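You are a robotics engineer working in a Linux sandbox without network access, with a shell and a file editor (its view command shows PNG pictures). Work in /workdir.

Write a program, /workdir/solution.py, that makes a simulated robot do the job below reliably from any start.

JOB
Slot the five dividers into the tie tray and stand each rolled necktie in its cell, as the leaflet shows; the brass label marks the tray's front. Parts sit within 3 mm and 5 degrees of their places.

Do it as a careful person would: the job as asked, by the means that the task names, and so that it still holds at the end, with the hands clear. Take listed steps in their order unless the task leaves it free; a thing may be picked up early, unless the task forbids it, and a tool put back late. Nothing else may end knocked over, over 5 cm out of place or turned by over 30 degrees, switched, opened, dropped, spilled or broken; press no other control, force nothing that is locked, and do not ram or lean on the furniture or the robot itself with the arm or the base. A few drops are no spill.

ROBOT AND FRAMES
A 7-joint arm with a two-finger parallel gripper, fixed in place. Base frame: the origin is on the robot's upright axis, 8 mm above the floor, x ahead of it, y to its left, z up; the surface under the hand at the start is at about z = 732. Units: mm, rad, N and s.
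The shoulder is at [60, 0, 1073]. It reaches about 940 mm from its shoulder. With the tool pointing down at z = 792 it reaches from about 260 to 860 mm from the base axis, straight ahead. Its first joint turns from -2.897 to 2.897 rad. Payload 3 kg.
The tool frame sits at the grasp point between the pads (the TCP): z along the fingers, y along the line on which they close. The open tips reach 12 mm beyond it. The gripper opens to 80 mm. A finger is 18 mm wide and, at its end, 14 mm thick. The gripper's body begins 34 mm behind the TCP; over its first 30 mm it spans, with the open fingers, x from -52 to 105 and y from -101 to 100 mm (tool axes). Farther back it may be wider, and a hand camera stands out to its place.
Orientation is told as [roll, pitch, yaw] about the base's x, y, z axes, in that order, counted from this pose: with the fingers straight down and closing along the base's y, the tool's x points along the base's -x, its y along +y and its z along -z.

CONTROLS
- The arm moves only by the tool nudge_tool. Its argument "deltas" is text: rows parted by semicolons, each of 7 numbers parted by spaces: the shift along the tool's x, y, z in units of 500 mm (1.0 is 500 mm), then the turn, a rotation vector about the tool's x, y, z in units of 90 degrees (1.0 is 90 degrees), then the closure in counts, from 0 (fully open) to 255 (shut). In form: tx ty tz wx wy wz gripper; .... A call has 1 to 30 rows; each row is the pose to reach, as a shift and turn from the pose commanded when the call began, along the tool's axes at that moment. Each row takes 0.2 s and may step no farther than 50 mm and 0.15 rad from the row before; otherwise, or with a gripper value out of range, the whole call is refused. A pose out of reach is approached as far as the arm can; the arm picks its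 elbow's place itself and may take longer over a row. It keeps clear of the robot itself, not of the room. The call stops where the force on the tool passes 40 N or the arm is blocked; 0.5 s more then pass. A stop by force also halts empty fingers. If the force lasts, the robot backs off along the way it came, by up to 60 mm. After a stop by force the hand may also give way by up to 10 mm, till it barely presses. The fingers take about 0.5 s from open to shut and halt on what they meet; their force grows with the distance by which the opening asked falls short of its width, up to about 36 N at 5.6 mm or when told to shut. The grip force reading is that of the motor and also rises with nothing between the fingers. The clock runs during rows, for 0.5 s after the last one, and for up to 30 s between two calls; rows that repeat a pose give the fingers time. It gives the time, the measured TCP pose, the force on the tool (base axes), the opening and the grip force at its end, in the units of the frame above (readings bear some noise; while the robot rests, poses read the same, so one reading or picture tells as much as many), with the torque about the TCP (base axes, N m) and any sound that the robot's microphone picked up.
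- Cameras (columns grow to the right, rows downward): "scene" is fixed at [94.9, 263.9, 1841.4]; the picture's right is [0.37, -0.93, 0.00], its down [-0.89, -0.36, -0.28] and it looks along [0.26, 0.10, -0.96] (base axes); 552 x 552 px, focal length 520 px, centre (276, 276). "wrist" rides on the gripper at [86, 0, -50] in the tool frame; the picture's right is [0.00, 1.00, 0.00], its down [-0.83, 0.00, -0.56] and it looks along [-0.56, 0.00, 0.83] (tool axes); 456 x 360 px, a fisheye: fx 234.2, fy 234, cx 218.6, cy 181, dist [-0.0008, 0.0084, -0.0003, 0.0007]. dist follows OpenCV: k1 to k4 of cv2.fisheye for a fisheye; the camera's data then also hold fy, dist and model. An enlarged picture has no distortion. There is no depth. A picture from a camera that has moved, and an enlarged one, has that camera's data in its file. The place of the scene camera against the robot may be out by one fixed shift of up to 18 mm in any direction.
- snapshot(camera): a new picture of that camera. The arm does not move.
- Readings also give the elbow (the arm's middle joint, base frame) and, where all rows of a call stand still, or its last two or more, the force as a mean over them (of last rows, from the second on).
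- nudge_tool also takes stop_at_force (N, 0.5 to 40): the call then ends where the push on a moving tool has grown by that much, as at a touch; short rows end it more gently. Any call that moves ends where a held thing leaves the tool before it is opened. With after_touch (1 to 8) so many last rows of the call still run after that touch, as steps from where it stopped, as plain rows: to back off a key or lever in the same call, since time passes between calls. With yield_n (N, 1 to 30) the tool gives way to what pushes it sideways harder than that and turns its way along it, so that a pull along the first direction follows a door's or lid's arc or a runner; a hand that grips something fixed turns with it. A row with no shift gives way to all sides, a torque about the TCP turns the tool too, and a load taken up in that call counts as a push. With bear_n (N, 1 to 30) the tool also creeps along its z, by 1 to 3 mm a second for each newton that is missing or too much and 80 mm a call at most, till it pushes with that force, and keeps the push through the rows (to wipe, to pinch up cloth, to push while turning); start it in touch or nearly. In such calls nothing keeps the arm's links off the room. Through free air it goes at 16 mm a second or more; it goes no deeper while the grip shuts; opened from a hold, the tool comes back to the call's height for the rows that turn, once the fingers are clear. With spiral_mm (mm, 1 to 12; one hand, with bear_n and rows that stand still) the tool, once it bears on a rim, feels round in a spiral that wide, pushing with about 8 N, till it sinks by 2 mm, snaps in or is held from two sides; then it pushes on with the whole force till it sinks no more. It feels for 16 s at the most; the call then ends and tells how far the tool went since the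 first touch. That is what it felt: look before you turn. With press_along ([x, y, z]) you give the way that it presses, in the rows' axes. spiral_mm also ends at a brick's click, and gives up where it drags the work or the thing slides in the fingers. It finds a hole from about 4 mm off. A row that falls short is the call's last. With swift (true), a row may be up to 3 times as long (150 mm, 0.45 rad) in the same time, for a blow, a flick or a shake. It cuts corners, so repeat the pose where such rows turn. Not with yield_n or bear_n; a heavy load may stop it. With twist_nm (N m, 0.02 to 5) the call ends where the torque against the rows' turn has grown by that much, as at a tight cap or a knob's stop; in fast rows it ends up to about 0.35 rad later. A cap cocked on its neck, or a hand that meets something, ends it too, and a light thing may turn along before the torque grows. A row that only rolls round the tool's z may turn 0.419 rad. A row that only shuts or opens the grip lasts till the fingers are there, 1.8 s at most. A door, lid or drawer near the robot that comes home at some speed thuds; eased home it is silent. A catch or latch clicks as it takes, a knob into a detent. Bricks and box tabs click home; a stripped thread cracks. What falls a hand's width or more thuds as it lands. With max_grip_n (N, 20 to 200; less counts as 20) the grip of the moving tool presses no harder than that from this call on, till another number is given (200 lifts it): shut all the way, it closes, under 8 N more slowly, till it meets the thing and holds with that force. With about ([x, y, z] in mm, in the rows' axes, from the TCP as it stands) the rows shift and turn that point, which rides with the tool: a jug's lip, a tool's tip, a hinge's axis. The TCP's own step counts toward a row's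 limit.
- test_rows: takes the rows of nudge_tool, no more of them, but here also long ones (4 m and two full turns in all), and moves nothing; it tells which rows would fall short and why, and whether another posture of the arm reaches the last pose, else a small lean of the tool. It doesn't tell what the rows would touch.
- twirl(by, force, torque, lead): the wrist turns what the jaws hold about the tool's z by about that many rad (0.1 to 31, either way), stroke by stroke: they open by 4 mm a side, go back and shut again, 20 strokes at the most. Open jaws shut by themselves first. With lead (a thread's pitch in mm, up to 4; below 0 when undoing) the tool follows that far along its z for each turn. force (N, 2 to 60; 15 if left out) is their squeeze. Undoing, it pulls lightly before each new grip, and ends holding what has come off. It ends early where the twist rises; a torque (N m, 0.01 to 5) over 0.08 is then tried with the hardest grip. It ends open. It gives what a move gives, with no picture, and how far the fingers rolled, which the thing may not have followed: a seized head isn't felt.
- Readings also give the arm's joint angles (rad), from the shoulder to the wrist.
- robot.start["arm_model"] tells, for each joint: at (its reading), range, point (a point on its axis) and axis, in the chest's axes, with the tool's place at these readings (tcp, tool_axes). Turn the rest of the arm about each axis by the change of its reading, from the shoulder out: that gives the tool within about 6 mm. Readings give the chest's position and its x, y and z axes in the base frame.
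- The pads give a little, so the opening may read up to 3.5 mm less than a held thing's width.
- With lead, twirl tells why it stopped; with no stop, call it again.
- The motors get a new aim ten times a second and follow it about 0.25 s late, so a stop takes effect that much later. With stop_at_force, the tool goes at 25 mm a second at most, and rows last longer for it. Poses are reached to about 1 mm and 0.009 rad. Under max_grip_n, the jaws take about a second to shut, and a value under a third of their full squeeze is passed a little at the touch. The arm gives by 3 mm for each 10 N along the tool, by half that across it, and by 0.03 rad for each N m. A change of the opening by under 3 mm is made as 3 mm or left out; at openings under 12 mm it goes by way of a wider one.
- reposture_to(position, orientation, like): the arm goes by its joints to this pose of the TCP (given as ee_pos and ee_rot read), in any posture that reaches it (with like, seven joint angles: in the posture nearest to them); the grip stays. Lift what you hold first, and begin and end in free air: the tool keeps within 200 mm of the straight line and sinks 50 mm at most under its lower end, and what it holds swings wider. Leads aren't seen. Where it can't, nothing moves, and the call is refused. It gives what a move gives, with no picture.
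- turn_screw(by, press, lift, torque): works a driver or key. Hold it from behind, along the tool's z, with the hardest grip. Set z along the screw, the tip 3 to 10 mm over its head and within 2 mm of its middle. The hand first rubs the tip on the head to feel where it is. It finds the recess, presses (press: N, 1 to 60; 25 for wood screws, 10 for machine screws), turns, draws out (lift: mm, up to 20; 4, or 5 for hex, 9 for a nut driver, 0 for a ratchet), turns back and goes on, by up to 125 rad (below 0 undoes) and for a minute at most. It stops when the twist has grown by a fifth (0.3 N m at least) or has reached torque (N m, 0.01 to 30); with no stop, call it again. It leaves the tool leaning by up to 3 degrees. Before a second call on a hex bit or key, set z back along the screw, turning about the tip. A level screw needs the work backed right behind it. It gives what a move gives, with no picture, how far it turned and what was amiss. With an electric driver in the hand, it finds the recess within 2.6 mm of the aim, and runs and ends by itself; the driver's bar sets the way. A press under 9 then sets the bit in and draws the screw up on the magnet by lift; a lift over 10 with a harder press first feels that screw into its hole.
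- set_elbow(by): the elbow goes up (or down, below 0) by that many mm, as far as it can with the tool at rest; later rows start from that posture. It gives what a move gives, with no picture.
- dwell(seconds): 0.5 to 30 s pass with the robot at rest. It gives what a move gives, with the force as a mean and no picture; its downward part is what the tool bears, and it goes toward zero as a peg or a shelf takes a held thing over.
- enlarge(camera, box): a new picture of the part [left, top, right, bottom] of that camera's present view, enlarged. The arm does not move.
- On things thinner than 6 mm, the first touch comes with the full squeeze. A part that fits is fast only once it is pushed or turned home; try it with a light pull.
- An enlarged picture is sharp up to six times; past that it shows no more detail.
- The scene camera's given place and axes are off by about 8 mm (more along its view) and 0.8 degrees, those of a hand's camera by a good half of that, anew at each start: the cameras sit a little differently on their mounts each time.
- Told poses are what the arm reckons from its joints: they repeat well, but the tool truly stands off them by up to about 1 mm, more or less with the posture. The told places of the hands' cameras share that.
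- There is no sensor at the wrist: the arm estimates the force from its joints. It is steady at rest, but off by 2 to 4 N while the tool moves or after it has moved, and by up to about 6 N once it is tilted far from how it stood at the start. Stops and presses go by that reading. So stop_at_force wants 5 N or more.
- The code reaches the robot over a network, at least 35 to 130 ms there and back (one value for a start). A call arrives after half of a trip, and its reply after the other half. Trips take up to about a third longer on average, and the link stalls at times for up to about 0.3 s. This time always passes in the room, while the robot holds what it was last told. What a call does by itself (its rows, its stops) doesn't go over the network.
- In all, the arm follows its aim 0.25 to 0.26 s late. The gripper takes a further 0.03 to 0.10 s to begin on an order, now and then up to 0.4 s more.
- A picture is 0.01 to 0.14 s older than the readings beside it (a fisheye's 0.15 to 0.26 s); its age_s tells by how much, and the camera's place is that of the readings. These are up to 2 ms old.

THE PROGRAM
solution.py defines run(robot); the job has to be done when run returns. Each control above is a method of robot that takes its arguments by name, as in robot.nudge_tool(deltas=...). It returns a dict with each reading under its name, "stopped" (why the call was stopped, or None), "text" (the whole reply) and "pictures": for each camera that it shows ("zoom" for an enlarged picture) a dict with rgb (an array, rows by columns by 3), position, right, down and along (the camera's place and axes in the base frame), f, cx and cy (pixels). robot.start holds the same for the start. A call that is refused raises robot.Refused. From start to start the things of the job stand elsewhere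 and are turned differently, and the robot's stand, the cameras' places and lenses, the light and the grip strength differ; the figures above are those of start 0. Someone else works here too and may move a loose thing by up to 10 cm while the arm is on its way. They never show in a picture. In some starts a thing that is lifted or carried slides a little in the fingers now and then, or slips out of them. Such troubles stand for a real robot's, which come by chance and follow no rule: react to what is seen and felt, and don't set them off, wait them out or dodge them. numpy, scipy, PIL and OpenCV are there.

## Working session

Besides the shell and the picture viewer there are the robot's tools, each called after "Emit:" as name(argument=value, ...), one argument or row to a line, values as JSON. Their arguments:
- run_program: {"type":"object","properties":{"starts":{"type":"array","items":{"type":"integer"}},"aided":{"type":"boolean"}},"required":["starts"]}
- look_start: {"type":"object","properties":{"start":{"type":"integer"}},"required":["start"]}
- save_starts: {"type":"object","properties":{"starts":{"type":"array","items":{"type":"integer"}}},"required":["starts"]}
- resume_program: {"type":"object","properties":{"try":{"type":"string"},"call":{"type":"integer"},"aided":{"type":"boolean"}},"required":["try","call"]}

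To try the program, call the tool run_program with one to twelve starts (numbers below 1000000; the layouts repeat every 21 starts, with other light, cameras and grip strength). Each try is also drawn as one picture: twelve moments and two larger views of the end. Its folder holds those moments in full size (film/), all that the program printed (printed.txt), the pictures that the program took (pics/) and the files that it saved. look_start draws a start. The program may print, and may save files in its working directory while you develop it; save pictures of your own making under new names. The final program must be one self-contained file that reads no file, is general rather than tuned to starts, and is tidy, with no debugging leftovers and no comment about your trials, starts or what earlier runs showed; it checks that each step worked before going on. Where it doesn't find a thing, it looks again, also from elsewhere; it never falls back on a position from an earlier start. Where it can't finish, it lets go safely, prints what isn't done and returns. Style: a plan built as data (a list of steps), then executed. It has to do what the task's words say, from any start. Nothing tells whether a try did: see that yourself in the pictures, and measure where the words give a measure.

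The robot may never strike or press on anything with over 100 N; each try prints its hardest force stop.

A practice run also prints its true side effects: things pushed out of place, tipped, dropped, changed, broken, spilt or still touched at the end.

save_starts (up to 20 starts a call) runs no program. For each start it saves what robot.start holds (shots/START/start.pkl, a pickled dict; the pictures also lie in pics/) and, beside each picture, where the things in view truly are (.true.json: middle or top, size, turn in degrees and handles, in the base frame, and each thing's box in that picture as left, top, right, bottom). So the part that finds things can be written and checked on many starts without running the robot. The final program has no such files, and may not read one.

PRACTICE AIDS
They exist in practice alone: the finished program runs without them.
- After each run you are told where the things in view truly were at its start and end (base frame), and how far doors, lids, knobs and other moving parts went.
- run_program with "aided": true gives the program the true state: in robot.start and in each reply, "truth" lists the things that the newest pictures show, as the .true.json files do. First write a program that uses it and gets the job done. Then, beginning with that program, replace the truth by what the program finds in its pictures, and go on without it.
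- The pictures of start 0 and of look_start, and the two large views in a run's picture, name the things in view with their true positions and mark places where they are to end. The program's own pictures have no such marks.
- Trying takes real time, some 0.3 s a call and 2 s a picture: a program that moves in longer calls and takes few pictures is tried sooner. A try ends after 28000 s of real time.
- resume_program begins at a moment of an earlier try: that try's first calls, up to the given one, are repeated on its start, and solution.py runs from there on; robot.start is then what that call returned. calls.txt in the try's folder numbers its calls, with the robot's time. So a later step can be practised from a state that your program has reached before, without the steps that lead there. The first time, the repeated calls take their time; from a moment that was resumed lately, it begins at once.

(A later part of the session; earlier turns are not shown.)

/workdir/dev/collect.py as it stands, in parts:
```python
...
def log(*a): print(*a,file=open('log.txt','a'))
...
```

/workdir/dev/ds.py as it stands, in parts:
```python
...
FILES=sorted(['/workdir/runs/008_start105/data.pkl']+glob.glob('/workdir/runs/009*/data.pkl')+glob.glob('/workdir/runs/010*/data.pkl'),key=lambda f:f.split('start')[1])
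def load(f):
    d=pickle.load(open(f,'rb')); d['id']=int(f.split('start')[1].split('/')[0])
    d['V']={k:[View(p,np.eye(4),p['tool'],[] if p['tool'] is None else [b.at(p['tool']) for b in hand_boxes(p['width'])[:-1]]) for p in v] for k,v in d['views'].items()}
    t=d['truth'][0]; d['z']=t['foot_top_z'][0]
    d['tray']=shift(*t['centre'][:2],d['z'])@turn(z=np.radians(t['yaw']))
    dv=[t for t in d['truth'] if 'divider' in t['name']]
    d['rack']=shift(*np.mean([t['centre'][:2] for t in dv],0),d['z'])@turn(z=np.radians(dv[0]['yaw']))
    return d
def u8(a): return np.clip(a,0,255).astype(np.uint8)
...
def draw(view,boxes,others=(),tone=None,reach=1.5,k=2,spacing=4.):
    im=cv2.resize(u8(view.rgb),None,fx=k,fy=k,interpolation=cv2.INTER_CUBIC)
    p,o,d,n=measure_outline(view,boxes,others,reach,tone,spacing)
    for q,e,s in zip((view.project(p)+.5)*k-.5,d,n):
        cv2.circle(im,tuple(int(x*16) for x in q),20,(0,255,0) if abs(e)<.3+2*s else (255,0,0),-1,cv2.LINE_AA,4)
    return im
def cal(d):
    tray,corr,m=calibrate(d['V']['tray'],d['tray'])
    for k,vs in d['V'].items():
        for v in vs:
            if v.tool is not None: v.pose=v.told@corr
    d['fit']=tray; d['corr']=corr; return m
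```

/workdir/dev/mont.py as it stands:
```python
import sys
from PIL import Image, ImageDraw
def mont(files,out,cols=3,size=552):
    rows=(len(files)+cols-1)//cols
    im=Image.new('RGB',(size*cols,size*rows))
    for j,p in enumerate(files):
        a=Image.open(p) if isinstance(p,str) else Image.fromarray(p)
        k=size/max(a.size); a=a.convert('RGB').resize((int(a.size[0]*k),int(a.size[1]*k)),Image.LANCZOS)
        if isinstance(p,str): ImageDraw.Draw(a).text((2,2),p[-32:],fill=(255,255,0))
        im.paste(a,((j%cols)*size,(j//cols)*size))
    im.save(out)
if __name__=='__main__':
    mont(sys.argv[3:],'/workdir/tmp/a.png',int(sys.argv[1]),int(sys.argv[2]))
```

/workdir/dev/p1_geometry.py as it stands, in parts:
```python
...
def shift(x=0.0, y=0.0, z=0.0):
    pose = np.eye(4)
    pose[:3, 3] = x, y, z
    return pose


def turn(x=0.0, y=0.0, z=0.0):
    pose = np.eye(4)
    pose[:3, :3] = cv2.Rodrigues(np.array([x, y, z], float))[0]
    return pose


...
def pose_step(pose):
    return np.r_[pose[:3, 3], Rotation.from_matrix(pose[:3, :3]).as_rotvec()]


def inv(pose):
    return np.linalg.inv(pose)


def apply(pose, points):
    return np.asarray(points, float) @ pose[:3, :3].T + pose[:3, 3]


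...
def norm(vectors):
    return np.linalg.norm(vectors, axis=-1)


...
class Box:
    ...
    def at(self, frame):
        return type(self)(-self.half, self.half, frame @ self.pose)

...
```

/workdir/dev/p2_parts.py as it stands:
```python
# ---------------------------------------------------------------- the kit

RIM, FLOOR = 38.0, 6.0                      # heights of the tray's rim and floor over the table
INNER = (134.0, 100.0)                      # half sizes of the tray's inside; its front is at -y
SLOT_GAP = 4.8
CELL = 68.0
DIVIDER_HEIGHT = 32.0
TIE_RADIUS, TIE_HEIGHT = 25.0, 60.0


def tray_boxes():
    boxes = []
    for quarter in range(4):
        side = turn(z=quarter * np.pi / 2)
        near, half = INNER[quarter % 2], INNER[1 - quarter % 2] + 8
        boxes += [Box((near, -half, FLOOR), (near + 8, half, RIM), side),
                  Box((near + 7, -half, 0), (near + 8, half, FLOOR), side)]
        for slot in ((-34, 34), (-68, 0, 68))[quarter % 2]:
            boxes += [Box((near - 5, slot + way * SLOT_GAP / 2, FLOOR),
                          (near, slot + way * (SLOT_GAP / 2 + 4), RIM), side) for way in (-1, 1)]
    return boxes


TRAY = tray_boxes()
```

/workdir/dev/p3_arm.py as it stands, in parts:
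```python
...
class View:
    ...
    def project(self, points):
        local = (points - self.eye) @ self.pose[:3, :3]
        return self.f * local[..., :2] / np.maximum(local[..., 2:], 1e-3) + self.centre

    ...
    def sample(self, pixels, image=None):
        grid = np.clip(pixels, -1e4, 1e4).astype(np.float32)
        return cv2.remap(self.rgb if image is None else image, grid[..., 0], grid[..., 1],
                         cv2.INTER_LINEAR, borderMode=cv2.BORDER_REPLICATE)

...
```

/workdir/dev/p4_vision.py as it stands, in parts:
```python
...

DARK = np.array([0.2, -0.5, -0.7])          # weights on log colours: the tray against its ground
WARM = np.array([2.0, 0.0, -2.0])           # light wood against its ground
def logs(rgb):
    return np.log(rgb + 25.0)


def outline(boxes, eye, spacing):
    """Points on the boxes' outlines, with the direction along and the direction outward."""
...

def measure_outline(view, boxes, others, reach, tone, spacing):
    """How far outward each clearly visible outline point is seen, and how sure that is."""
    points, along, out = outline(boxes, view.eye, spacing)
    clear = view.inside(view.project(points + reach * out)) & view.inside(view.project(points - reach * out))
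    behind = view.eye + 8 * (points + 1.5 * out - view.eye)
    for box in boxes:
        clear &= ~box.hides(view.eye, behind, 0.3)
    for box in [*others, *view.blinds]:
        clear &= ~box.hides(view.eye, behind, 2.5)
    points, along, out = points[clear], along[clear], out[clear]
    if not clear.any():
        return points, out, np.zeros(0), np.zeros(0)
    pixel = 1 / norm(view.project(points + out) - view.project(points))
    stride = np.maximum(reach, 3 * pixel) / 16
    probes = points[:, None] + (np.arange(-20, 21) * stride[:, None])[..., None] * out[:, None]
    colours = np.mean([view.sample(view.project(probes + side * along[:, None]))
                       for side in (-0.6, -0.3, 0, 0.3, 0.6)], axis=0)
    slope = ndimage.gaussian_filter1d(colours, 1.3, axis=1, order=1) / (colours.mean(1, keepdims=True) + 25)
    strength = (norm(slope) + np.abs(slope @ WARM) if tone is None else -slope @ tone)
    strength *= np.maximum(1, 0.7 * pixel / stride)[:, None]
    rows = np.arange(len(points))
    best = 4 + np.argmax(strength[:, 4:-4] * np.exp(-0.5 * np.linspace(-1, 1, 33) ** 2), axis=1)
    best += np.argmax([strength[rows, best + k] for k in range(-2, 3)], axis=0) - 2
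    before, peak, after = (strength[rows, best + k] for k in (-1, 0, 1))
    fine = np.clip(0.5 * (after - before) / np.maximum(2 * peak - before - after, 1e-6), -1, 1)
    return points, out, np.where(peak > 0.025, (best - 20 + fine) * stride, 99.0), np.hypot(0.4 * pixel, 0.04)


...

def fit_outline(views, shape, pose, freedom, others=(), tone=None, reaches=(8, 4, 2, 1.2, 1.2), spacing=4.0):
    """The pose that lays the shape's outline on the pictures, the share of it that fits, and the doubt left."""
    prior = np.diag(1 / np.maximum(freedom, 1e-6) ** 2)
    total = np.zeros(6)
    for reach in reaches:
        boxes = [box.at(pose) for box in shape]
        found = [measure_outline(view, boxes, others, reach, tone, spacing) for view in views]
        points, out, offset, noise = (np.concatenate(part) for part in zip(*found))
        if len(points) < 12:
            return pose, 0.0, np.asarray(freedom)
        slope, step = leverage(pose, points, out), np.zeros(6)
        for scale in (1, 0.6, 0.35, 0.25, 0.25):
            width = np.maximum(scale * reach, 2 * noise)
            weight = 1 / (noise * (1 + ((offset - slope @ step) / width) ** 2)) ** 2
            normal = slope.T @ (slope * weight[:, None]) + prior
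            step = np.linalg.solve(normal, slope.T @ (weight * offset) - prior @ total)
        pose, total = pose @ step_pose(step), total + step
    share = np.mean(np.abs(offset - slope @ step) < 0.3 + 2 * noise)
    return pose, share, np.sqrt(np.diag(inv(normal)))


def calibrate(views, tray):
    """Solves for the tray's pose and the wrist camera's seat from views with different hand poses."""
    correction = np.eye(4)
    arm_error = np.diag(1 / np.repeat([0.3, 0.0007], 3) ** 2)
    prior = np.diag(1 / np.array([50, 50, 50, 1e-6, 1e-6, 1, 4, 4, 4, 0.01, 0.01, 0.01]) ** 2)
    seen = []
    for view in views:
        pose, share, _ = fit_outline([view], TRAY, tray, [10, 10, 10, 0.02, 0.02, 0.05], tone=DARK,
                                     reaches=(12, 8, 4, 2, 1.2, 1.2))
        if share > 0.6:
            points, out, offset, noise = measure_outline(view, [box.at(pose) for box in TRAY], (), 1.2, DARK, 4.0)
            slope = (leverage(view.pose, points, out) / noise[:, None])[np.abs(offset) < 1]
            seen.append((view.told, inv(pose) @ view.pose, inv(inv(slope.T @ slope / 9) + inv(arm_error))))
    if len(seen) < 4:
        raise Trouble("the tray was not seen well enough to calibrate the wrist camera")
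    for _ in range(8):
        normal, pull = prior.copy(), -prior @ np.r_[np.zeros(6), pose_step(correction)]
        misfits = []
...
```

View /workdir/tmp/a.png

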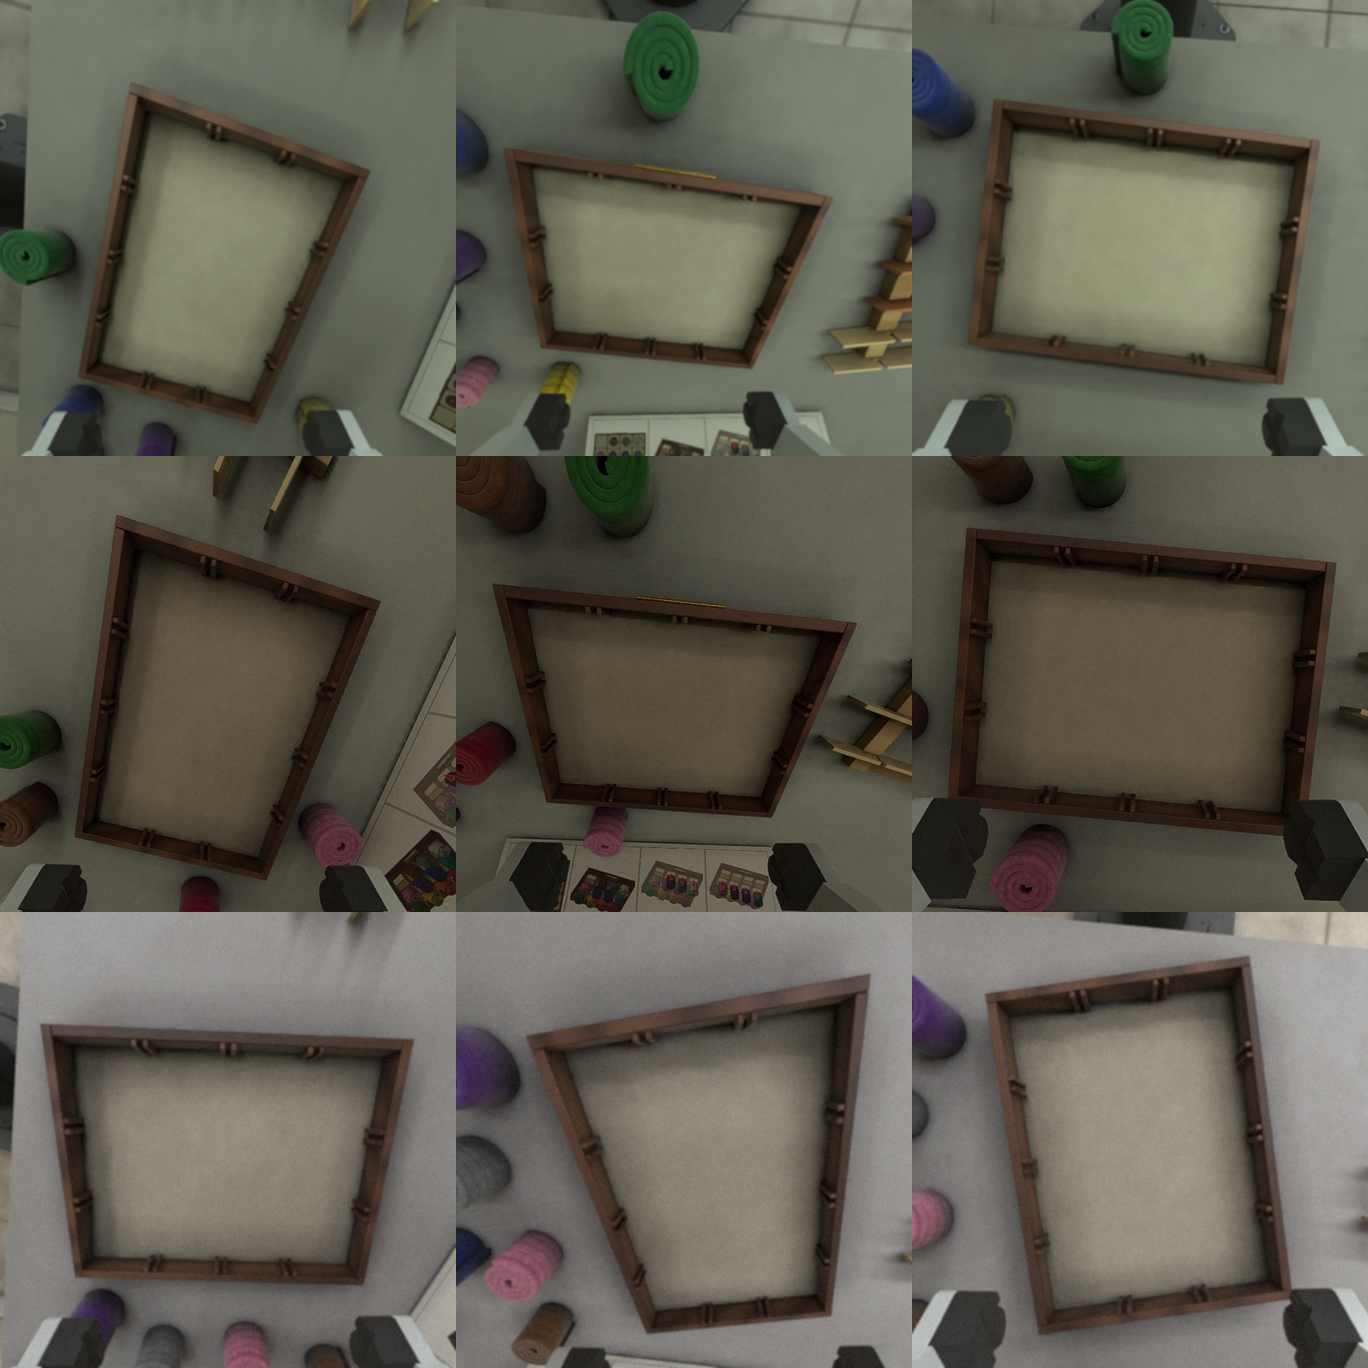

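View /workdir/start0/pics/000_scene.png

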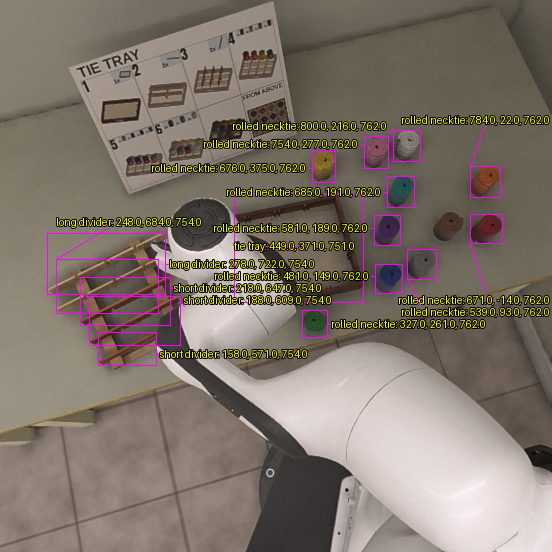

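```bash
cd /workdir && python3 - <<'E'
s=open('dev/p4_vision.py').read()
s=s.replace('''def measure_outline(view, boxes, others, reach, tone, spacing):
    """How far outward each clearly visible outline point is seen, and how sure that is."""
    points, along, out = outline(boxes, view.eye, spacing)
''','''def visible_outline(view, boxes, others, reach, spacing):
    points, along, out = outline(boxes, view.eye, spacing)
''').replace('''    points, along, out = points[clear], along[clear], out[clear]
    if not clear.any():
''','''    return points[clear], along[clear], out[clear]


def search_outline(view, shape, pose, spans, strides, tone, others=(), depth=3.0):
    """Tries a grid of shifts (x, y, z) and turns about z; returns the pose with the best contrast, and that contrast."""
    points, _, out = visible_outline(view, [box.at(pose) for box in shape], others, depth, 9.0)
    if len(points) < 12:
        return pose, 0.0
    image = cv2.GaussianBlur((logs(view.rgb) @ tone).astype(np.float32), (0, 0), 1.0)
    probes = apply(inv(pose), np.concatenate([points - depth * out, points + depth * out]))
    *lines, yaws = [np.arange(-round(span / stride), round(span / stride) + 1) * stride
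                    for span, stride in zip(spans, strides)]
    moves = np.array(list(itertools.product(*lines)))
    best = -np.inf, pose
    for yaw in yaws:
        pixels = view.project(apply(pose @ turn(z=yaw), probes) + (moves @ pose[:3, :3].T)[:, None])
        inner, outer = np.split(view.sample(pixels, image), 2, axis=1)
        scores = np.tanh(3 * (inner - outer)).mean(1)
        if scores.max() > best[0]:
            best = scores.max(), pose @ shift(*moves[scores.argmax()]) @ turn(z=yaw)
    return best[1], best[0]


def measure_outline(view, boxes, others, reach, tone, spacing):
    """How far outward each clearly visible outline point is seen, and how sure that is."""
    points, along, out = visible_outline(view, boxes, others, reach, spacing)
    if not len(points):
''').replace('''        pose, share, _ = fit_outline([view], TRAY, tray, [10, 10, 10, 0.02, 0.02, 0.05], tone=DARK,
                                     reaches=(12, 8, 4, 2, 1.2, 1.2))
''','''        pose, _ = search_outline(view, WALLS, tray, (18, 18, 12, 0.03), (2, 2, 4, 0.015), DARK)
        pose, share, _ = fit_outline([view], TRAY, pose, [10, 10, 10, 0.02, 0.02, 0.05], tone=DARK)
''').replace("reaches=(8, 4, 2, 1.2, 1.2)","reaches=(3, 2, 1.2, 1.2)")
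open('dev/p4_vision.py','w').write(s)
s=open('dev/p2_parts.py').read()
s=s.replace("TRAY = tray_boxes()\n","TRAY = tray_boxes()\nWALLS = [box for box in TRAY if box.half[1] > 50]\n")
open('dev/p2_parts.py','w').write(s)
E
cat > tmp/t2.py <<'E'
exec(open('/workdir/dev/ds.py').read())
from multiprocessing import Pool
def one(f):
    d=load(f); t=time.time()
    try: m=cal(d)
    except Trouble as e: return f"{d['id']} {e}"
    e=pose_step(inv(d['tray'])@d['fit']); c=pose_step(d['corr'])
    sh=[fit_outline([v],TRAY,d['fit'],[3,3,3,0,0,.02],tone=DARK) for v in d['V']['tray']]
    dev=np.array([pose_step(inv(d['fit'])@p[0]) for p in sh])
    return f"{d['id']} mis {m:.1f} tray {e[:3]} {np.degrees(e[5]):.1f} corr {c[:3]} {c[3:]*1000} share {np.array([p[1] for p in sh])} dev {np.abs(dev[:,:3]).max(0)} {np.abs(dev[:,5]).max()*1000:.1f} {time.time()-t:.1f}s"
cv2.setNumThreads(1)
with Pool(4) as p: print('\n'.join(p.map(one,FILES)))
E
nproc; OMP_NUM_THREADS=1 python3 tmp/t2.py
```

```text
2
105 mis 2.1 tray [ 0.16  2.16 -1.01] 0.1 corr [  3.14  -2.   -13.04] [ 2.71 -5.9   1.09] share [0.78 0.84 0.7  0.81 0.77 0.7 ] dev [0.55 0.6  0.39] 3.2 6.0s
107 mis 8.4 tray [2.44 6.19 1.61] 0.7 corr [ 0.16  7.04 -6.96] [  8.25   1.39 -13.6 ] share [0.65 0.6  0.68 0.68 0.66 0.69] dev [1.76 1.39 2.73] 1.2 5.9s
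108 mis 6.6 tray [-0.28  0.33 -1.76] -0.3 corr [ 0.09  0.16 -1.57] [ 5.19 -0.79  4.01] share [0.76 0.74 0.8  0.84 0.76 0.79] dev [0.42 0.68 0.57] 2.3 6.0s
109 the tray was not seen well enough to calibrate the wrist camera
110 the tray was not seen well enough to calibrate the wrist camera
111 mis 7.6 tray [  3.52   5.04 -17.05] -0.8 corr [ 0.2  -6.51  1.29] [ 2.16 -7.32 15.38] share [0.64 0.63 0.53 0.68 0.83 0.56] dev [2.01 1.76 5.89] 8.3 5.7s
112 mis 6.7 tray [-3.92  2.59 -0.01] 1.5 corr [ -2.86   0.73 -10.18] [ -6.34   6.71 -37.67] share [0.66 0.56 0.6  0.64 0.64 0.62] dev [1.26 1.44 3.67] 6.4 6.0s
113 mis 7.9 tray [2.81 5.48 1.59] -0.3 corr [ 1.83 -6.46 -4.54] [-15.07  -4.43   0.15] share [0.77 0.67 0.71 0.66 0.62 0.66] dev [2.26 1.49 3.68] 1.0 5.7s
114 mis 5.6 tray [3.97 6.79 0.2 ] -0.8 corr [ 1.22  0.37 -4.36] [ 4.45 -8.58 11.13] share [0.6  0.55 0.65 0.69 0.71 0.63] dev [0.6  1.79 2.1 ] 1.1 6.0s
115 the tray was not seen well enough to calibrate the wrist camera
116 mis 9.5 tray [ 4.47 -1.86 -0.84] -0.9 corr [ -4.45  -4.01 -13.07] [ 4.66  3.18 12.49] share [0.66 0.74 0.6  0.61 0.61 0.66] dev [1.44 1.71 2.74] 2.2 5.6s
117 mis 5.9 tray [-3.6  -4.43 -3.07] -0.1 corr [ 0.68 -2.68 -9.7 ] [-7.74  2.85 -6.08] share [0.59 0.57 0.67 0.7  0.56 0.63] dev [0.79 2.67 1.53] 0.6 5.6s
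118 mis 4.6 tray [4.78 5.8  1.22] 0.1 corr [ -0.54   2.73 -14.94] [-8.48  8.17  0.05] share [0.58 0.53 0.63 0.66 0.57 0.61] dev [1.42 1.57 1.26] 1.9 5.6s
119 the tray was not seen well enough to calibrate the wrist camera
120 mis 7.3 tray [2.94 4.14 7.12] -1.4 corr [ -1.19   0.42 -15.16] [  0.43 -14.34  11.6 ] share [0.71 0.59 0.84 0.91 0.56 0.83] dev [1.88 2.48 5.35] 0.7 5.6s
121 mis 7.6 tray [ 0.27  1.46 -5.13] -1.0 corr [-1.64  3.77 -4.94] [ 3.13  6.42 11.12] share [0.78 0.82 0.75 0.87 0.81 0.74] dev [1.63 1.84 2.88] 5.5 5.6s
122 mis 9.2 tray [ 0.82 -0.    6.93] -0.0 corr [ -4.76   0.75 -16.99] [-5.69  3.4   3.29] share [0.83 0.58 0.93 0.9  0.82 0.88] dev [3.75 1.61 1.85] 1.8 4.8s
123 mis 4.8 tray [3.85 6.48 0.47] 0.5 corr [  1.8    0.97 -12.22] [2.23 3.58 1.86] share [0.56 0.53 0.65 0.66 0.58 0.55] dev [1.5  1.48 1.88] 1.3 3.0s
124 mis 1.9 tray [ 3.97  5.05 -3.17] -0.6 corr [  2.63   3.3  -11.24] [ 3.42 -5.29 -1.92] share [0.71 0.57 0.59 0.71 0.65 0.63] dev [0.34 1.6  1.96] 2.7 4.5s
125 mis 8.5 tray [-3.07  0.76 10.39] 1.0 corr [  0.5   -2.17 -19.08] [ -0.58  -2.95 -19.08] share [0.81 0.61 0.87 0.9  0.62 0.88] dev [3.72 2.15 2.04] 2.3 2.7s
127 mis 4.8 tray [ 2.73  7.66 -1.34] 0.3 corr [-0.85 -1.14 -8.59] [-3.39 -0.44  6.32] share [0.57 0.55 0.59 0.69 0.68 0.64] dev [0.95 2.06 1.72] 1.7 4.6s
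```

```bash
cd /workdir && cat > tmp/t3.py <<'E'
exec(open('/workdir/dev/ds.py').read())
d=load([f for f in FILES if 'start'+sys.argv[1] in f][0])
ims=[]
for v in d['V']['tray']:
    p,s=search_outline(v, WALLS, d['tray'], (18, 18, 12, 0.03), (2, 2, 4, 0.015), DARK)
    q,share,_=fit_outline([v], TRAY, p, [10, 10, 10, 0.02, 0.02, 0.05], tone=DARK)
    print(round(s,2),pose_step(inv(d['tray'])@p)*[1,1,1,1e3,1e3,1e3],round(share,2),pose_step(inv(d['tray'])@q)*[1,1,1,1e3,1e3,1e3])
    ims.append(draw(v,[b.at(q) for b in TRAY],tone=DARK))
mont(ims[:4],'tmp/a.png',2,760)
E
python3 tmp/t3.py 114
```

```text
0.84 [ 6.  6. -4.  0.  0.  0.] 0.72 [  5.94   6.54  -3.99   0.12 -14.91  -1.97]
0.83 [ 2. 10. -4.  0.  0.  0.] 0.66 [  3.13  10.75  -3.27 -20.07   2.22   0.26]
0.82 [ 2.  6. -4.  0.  0.  0.] 0.65 [ 2.66  7.81 -3.95  3.54  9.57 -1.9 ]
0.84 [0. 4. 0. 0. 0. 0.] 0.7 [ 1.71  4.29 -4.85 -8.07  9.23 -0.62]
0.82 [ 4.  4. -4.  0.  0.  0.] 0.65 [  5.14   3.92  -6.25 -17.74  -8.18  -4.11]
0.81 [4. 4. 0. 0. 0. 0.] 0.62 [  3.65   5.57  -1.18 -15.82   0.2   -0.6 ]
```

View /workdir/tmp/a.png

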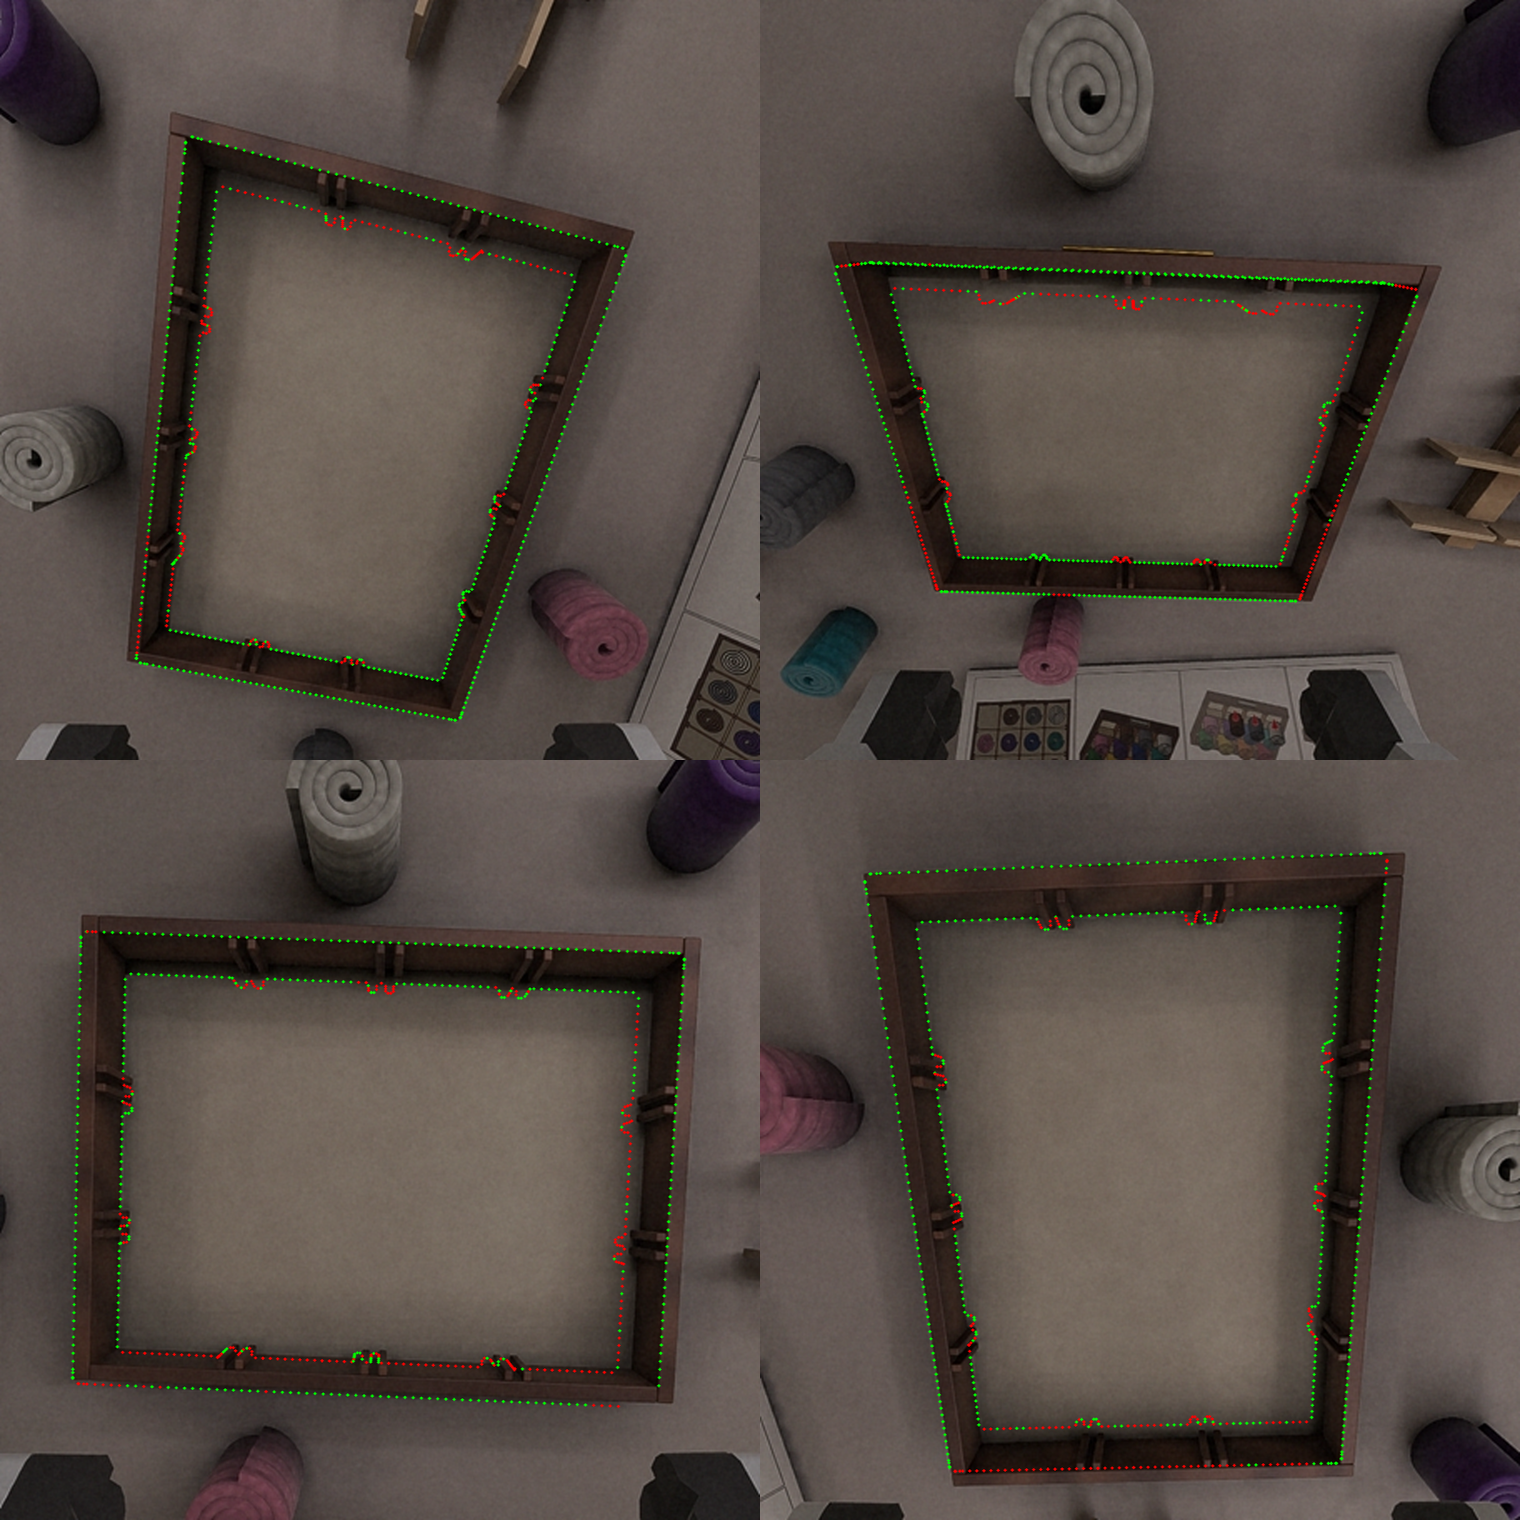

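```bash
cd /workdir && cat > tmp/t1.py <<'E'
exec(open('/workdir/dev/ds.py').read())
ims=[]
for f in FILES:
    d=load(f)
    v=d['V']['tray'][2]
    L=np.log(cv2.GaussianBlur(v.rgb,(0,0),.8)+6)
    c=L@np.array([1,-1.15,0]); c-=np.median(c)
    ims+=[u8(v.rgb),u8(np.repeat((100+c*300)[...,None],3,2))]
mont(ims,'tmp/a.png',8,180)
E
python3 tmp/t1.py
```

```text
(no output)
```

View /workdir/tmp/a.png

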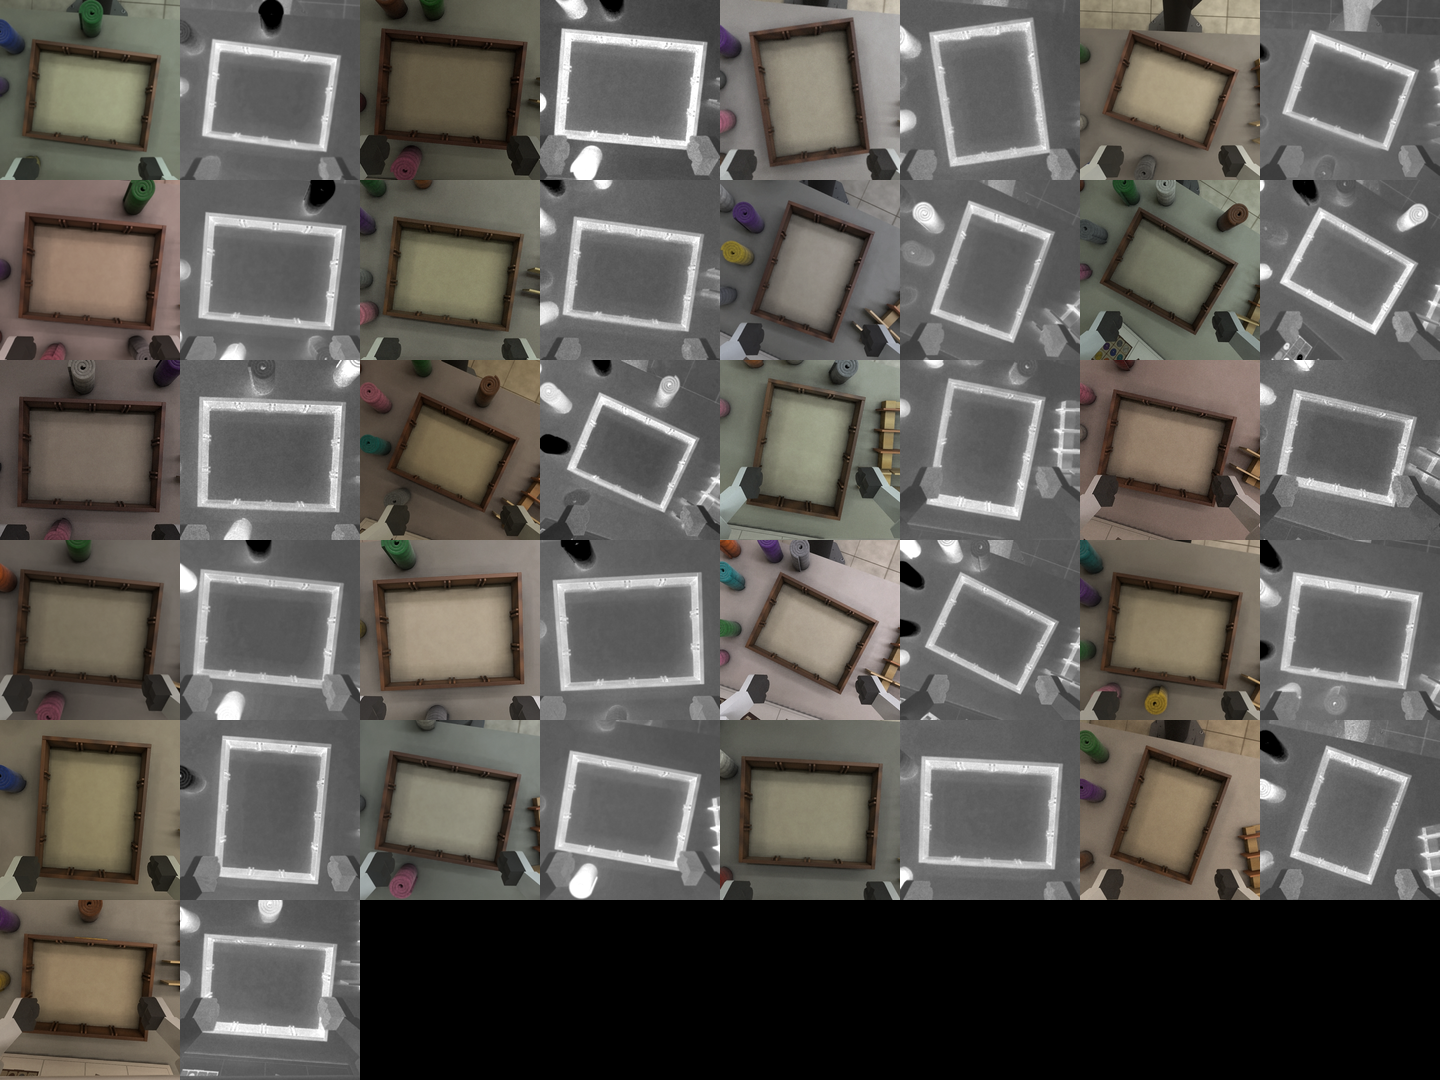

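```bash
cd /workdir && python3 - <<'E'
s=open('dev/p4_vision.py').read()
s=s.replace("DARK = np.array([0.2, -0.5, -0.7]) ","DARK = np.array([2.0, -2.3, 0.0])  ").replace("rgb + 25.0","rgb + 8.0").replace("keepdims=True) + 25)","keepdims=True) + 8)")
s=s.replace("np.tanh(3 * (inner - outer))","np.tanh(1.3 * (inner - outer))").replace("peak > 0.025","peak > 0.04")
open('dev/p4_vision.py','w').write(s)
E
sed -i 's/Pool(4)/Pool(2)/' tmp/t2.py; OMP_NUM_THREADS=1 python3 tmp/t2.py
```

```text
105 mis 1.1 tray [ 0.1   2.08 -0.3 ] -0.4 corr [  3.33  -1.9  -13.96] [ 2.04 -7.81  8.26] share [0.83 0.85 0.83 0.87 0.82 0.88] dev [0.31 0.39 0.38] 1.3 2.8s
107 mis 0.9 tray [-0.45  1.56 -0.75] 0.2 corr [0.63 4.49 2.96] [ 5.33 -0.45 -4.3 ] share [0.86 0.89 0.88 0.92 0.93 0.92] dev [0.26 0.21 0.35] 0.2 2.9s
108 mis 0.9 tray [-0.06  0.66 -1.49] -0.5 corr [-1.07  1.46 -1.39] [8.19 2.26 6.76] share [0.76 0.75 0.84 0.87 0.77 0.79] dev [0.13 0.17 0.22] 0.8 2.7s
109 mis 0.5 tray [ 0.18  0.93 -0.69] -0.2 corr [-1.05  3.36  1.11] [-3.48  4.94  0.7 ] share [0.84 0.87 0.91 0.94 0.87 0.93] dev [0.15 0.1  0.21] 0.6 2.7s
110 mis 0.8 tray [-0.73  1.24  0.11] 0.1 corr [-2.   -0.26  0.25] [-6.6   3.19  3.5 ] share [0.81 0.89 0.88 0.87 0.86 0.88] dev [0.2  0.27 0.26] 0.8 2.7s
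111 mis 0.9 tray [ 0.01  1.25 -0.55] 0.1 corr [ 1.25 -2.31 -9.36] [ 3.73 -9.76 -2.56] share [0.83 0.92 0.87 0.9  0.88 0.86] dev [0.08 0.3  0.24] 0.8 2.7s
112 mis 0.7 tray [-0.35  0.27 -0.02] 0.0 corr [-0.9   4.33 -2.3 ] [  6.57  -2.29 -14.56] share [0.85 0.86 0.92 0.92 0.85 0.92] dev [0.25 0.21 0.2 ] 0.5 2.7s
113 mis 0.8 tray [ 0.23  1.67 -0.03] -0.1 corr [ 1.11 -4.89  3.44] [-10.11  -3.49  -3.92] share [0.84 0.87 0.87 0.95 0.85 0.91] dev [0.25 0.13 0.27] 0.4 2.7s
114 mis 1.0 tray [ 0.21  1.34 -0.16] -0.2 corr [ 0.14 -1.25  4.32] [ 4.8  -4.09  2.38] share [0.88 0.93 0.85 0.89 0.86 0.86] dev [0.33 0.45 0.3 ] 0.2 2.8s
115 mis 1.1 tray [-0.17 -0.11 -2.27] 0.3 corr [-3.17  3.59  1.54] [ 1.14 -6.01 -2.63] share [0.84 0.9  0.88 0.94 0.88 0.91] dev [0.29 0.31 0.74] 0.4 2.7s
116 mis 0.8 tray [-0.09  0.79 -0.29] 0.2 corr [-5.92 -4.63 -6.84] [ 4.43 11.09 -5.35] share [0.84 0.84 0.84 0.91 0.83 0.91] dev [0.27 0.28 0.21] 0.7 2.7s
117 mis 0.6 tray [-0.18  1.33 -0.68] -0.0 corr [ 0.2  -2.5  -3.68] [-4.83  3.46 -7.17] share [0.86 0.95 0.81 0.91 0.83 0.88] dev [0.22 0.14 0.12] 0.6 2.7s
118 mis 1.0 tray [ 0.83  1.17 -0.38] -0.0 corr [ 0.51  2.09 -4.03] [-4.49  4.29  2.02] share [0.83 0.91 0.85 0.9  0.87 0.87] dev [0.14 0.26 0.34] 0.7 2.8s
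119 mis 0.6 tray [-0.6   0.61 -1.33] -0.2 corr [1.95 0.33 6.09] [ 1.37 -5.87  0.38] share [0.91 0.88 0.93 0.93 0.91 0.94] dev [0.21 0.11 0.22] 0.3 2.9s
120 mis 0.6 tray [ 1.03  1.29 -1.18] -0.3 corr [-2.2  -0.31 -3.41] [ 4.77 -8.32 -7.03] share [0.83 0.86 0.89 0.94 0.86 0.92] dev [0.21 0.13 0.34] 0.4 2.8s
121 mis 0.8 tray [-0.56  0.41 -0.41] -0.5 corr [ 0.22  2.2  -7.65] [-3.05  1.11  2.28] share [0.82 0.91 0.83 0.93 0.83 0.9 ] dev [0.15 0.21 0.31] 0.9 2.8s
122 mis 0.7 tray [-0.54  0.18 -0.5 ] -0.2 corr [-3.32  1.9  -7.8 ] [ 3.28 -1.75  3.41] share [0.88 0.87 0.95 0.97 0.84 0.95] dev [0.21 0.37 0.3 ] 0.4 2.9s
123 mis 0.8 tray [-0.    1.74 -0.48] 0.4 corr [ 1.55 -0.04 -1.88] [3.88 3.4  5.6 ] share [0.84 0.91 0.84 0.91 0.88 0.9 ] dev [0.31 0.27 0.28] 0.5 2.9s
124 mis 0.7 tray [ 0.16  0.87 -0.98] -0.2 corr [ 1.72 -0.36 -5.17] [-3.6  -1.39 -8.47] share [0.82 0.92 0.86 0.88 0.89 0.9 ] dev [0.15 0.25 0.22] 0.7 2.7s
125 mis 0.4 tray [-0.28  0.92 -0.71] 0.1 corr [ 0.91 -5.74 -6.41] [-1.56 -5.82 -0.64] share [0.84 0.85 0.9  0.92 0.83 0.9 ] dev [0.24 0.17 0.21] 0.4 2.7s
127 mis 1.4 tray [-0.95  2.1   0.15] 0.4 corr [-1.69 -0.78 -0.45] [0.42 2.13 4.99] share [0.87 0.94 0.78 0.92 0.86 0.9 ] dev [0.46 0.49 0.62] 0.8 2.7s
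```

```bash
cd /workdir && cat > tmp/t4.py <<'E'
exec(open('/workdir/dev/ds.py').read())
R=[]; C={}
for f in FILES:
    d=load(f); cal(d); C[d['id']]=(d['fit'],d['corr'])
    for v in d['V']['tray']:
        q=d['fit']
        p,o,e,n=measure_outline(v,[b.at(q) for b in WALLS],[],1.5,DARK,4.)
        l=apply(inv(q),p); ol=o@q[:3,:3]
        outer=(np.abs(l[:,0])>141)|(np.abs(l[:,1])>107)
        pix=v.project(p+o)-v.project(p)
        R.append(np.c_[outer,l[:,2],ol[:,2],e,pix/norm(pix)[:,None]**2])
pickle.dump(C,open('tmp/cal.pkl','wb'))
R=np.concatenate(R); R=R[np.abs(R[:,3])<1.4]
for outer in (0,1):
    for z in (0,6,38):
        for lo in np.arange(-.9,.9,.15):
            m=(R[:,0]==outer)&(np.abs(R[:,1]-z)<.1)&(R[:,2]>=lo)&(R[:,2]<lo+.15)
            if m.sum()>100: print('outer' if outer else 'inner',z,round(lo+.075,2),m.sum(),np.median(R[m,3]).round(2),R[m,3].std().round(2))
E
python3 tmp/t4.py
```

```text
inner 6 -0.68 1090 -0.6 0.4
inner 6 -0.52 3145 -0.42 0.43
inner 6 -0.37 11258 -0.19 0.5
inner 6 -0.22 6465 0.01 0.51
inner 6 -0.07 1067 -0.86 0.89
inner 38 0.08 622 0.97 0.41
outer 0 -0.07 703 -0.32 0.4
outer 6 -0.07 749 -0.21 0.38
outer 6 0.08 355 0.66 0.39
outer 38 0.08 1882 0.01 0.25
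outer 38 0.23 4309 0.05 0.38
outer 38 0.38 16369 -0.11 0.28
outer 38 0.52 7847 -0.17 0.3
outer 38 0.68 1741 -0.27 0.32
```

```bash
cd /workdir && cat >> dev/ds.py <<'E'
def loadc(f):
    if isinstance(f,int): f=[g for g in FILES if f'start{f}/' in g][0]
    d=load(f); d['fit'],d['corr']=pickle.load(open('/workdir/dev/cal.pkl','rb'))[d['id']]
    for vs in d['V'].values():
        for v in vs:
            if v.tool is not None: v.pose=v.told@d['corr']
    return d
E
cp tmp/cal.pkl dev/cal.pkl; cat > tmp/t1.py <<'E'
exec(open('/workdir/dev/ds.py').read())
ims=[]
for f in FILES[2:14:3]:
    d=loadc(f)
    for v in d['V']['rack']:
        L=np.log(cv2.GaussianBlur(v.rgb,(0,0),.8)+8)
        c=L@np.array([1,0,-1]); c-=np.median(c)
        ims+=[u8(v.rgb),u8(np.repeat((70+c*200)[...,None],3,2))]
mont(ims,'tmp/a.png',4,380)
E
python3 tmp/t1.py
```

```text
(no output)
```

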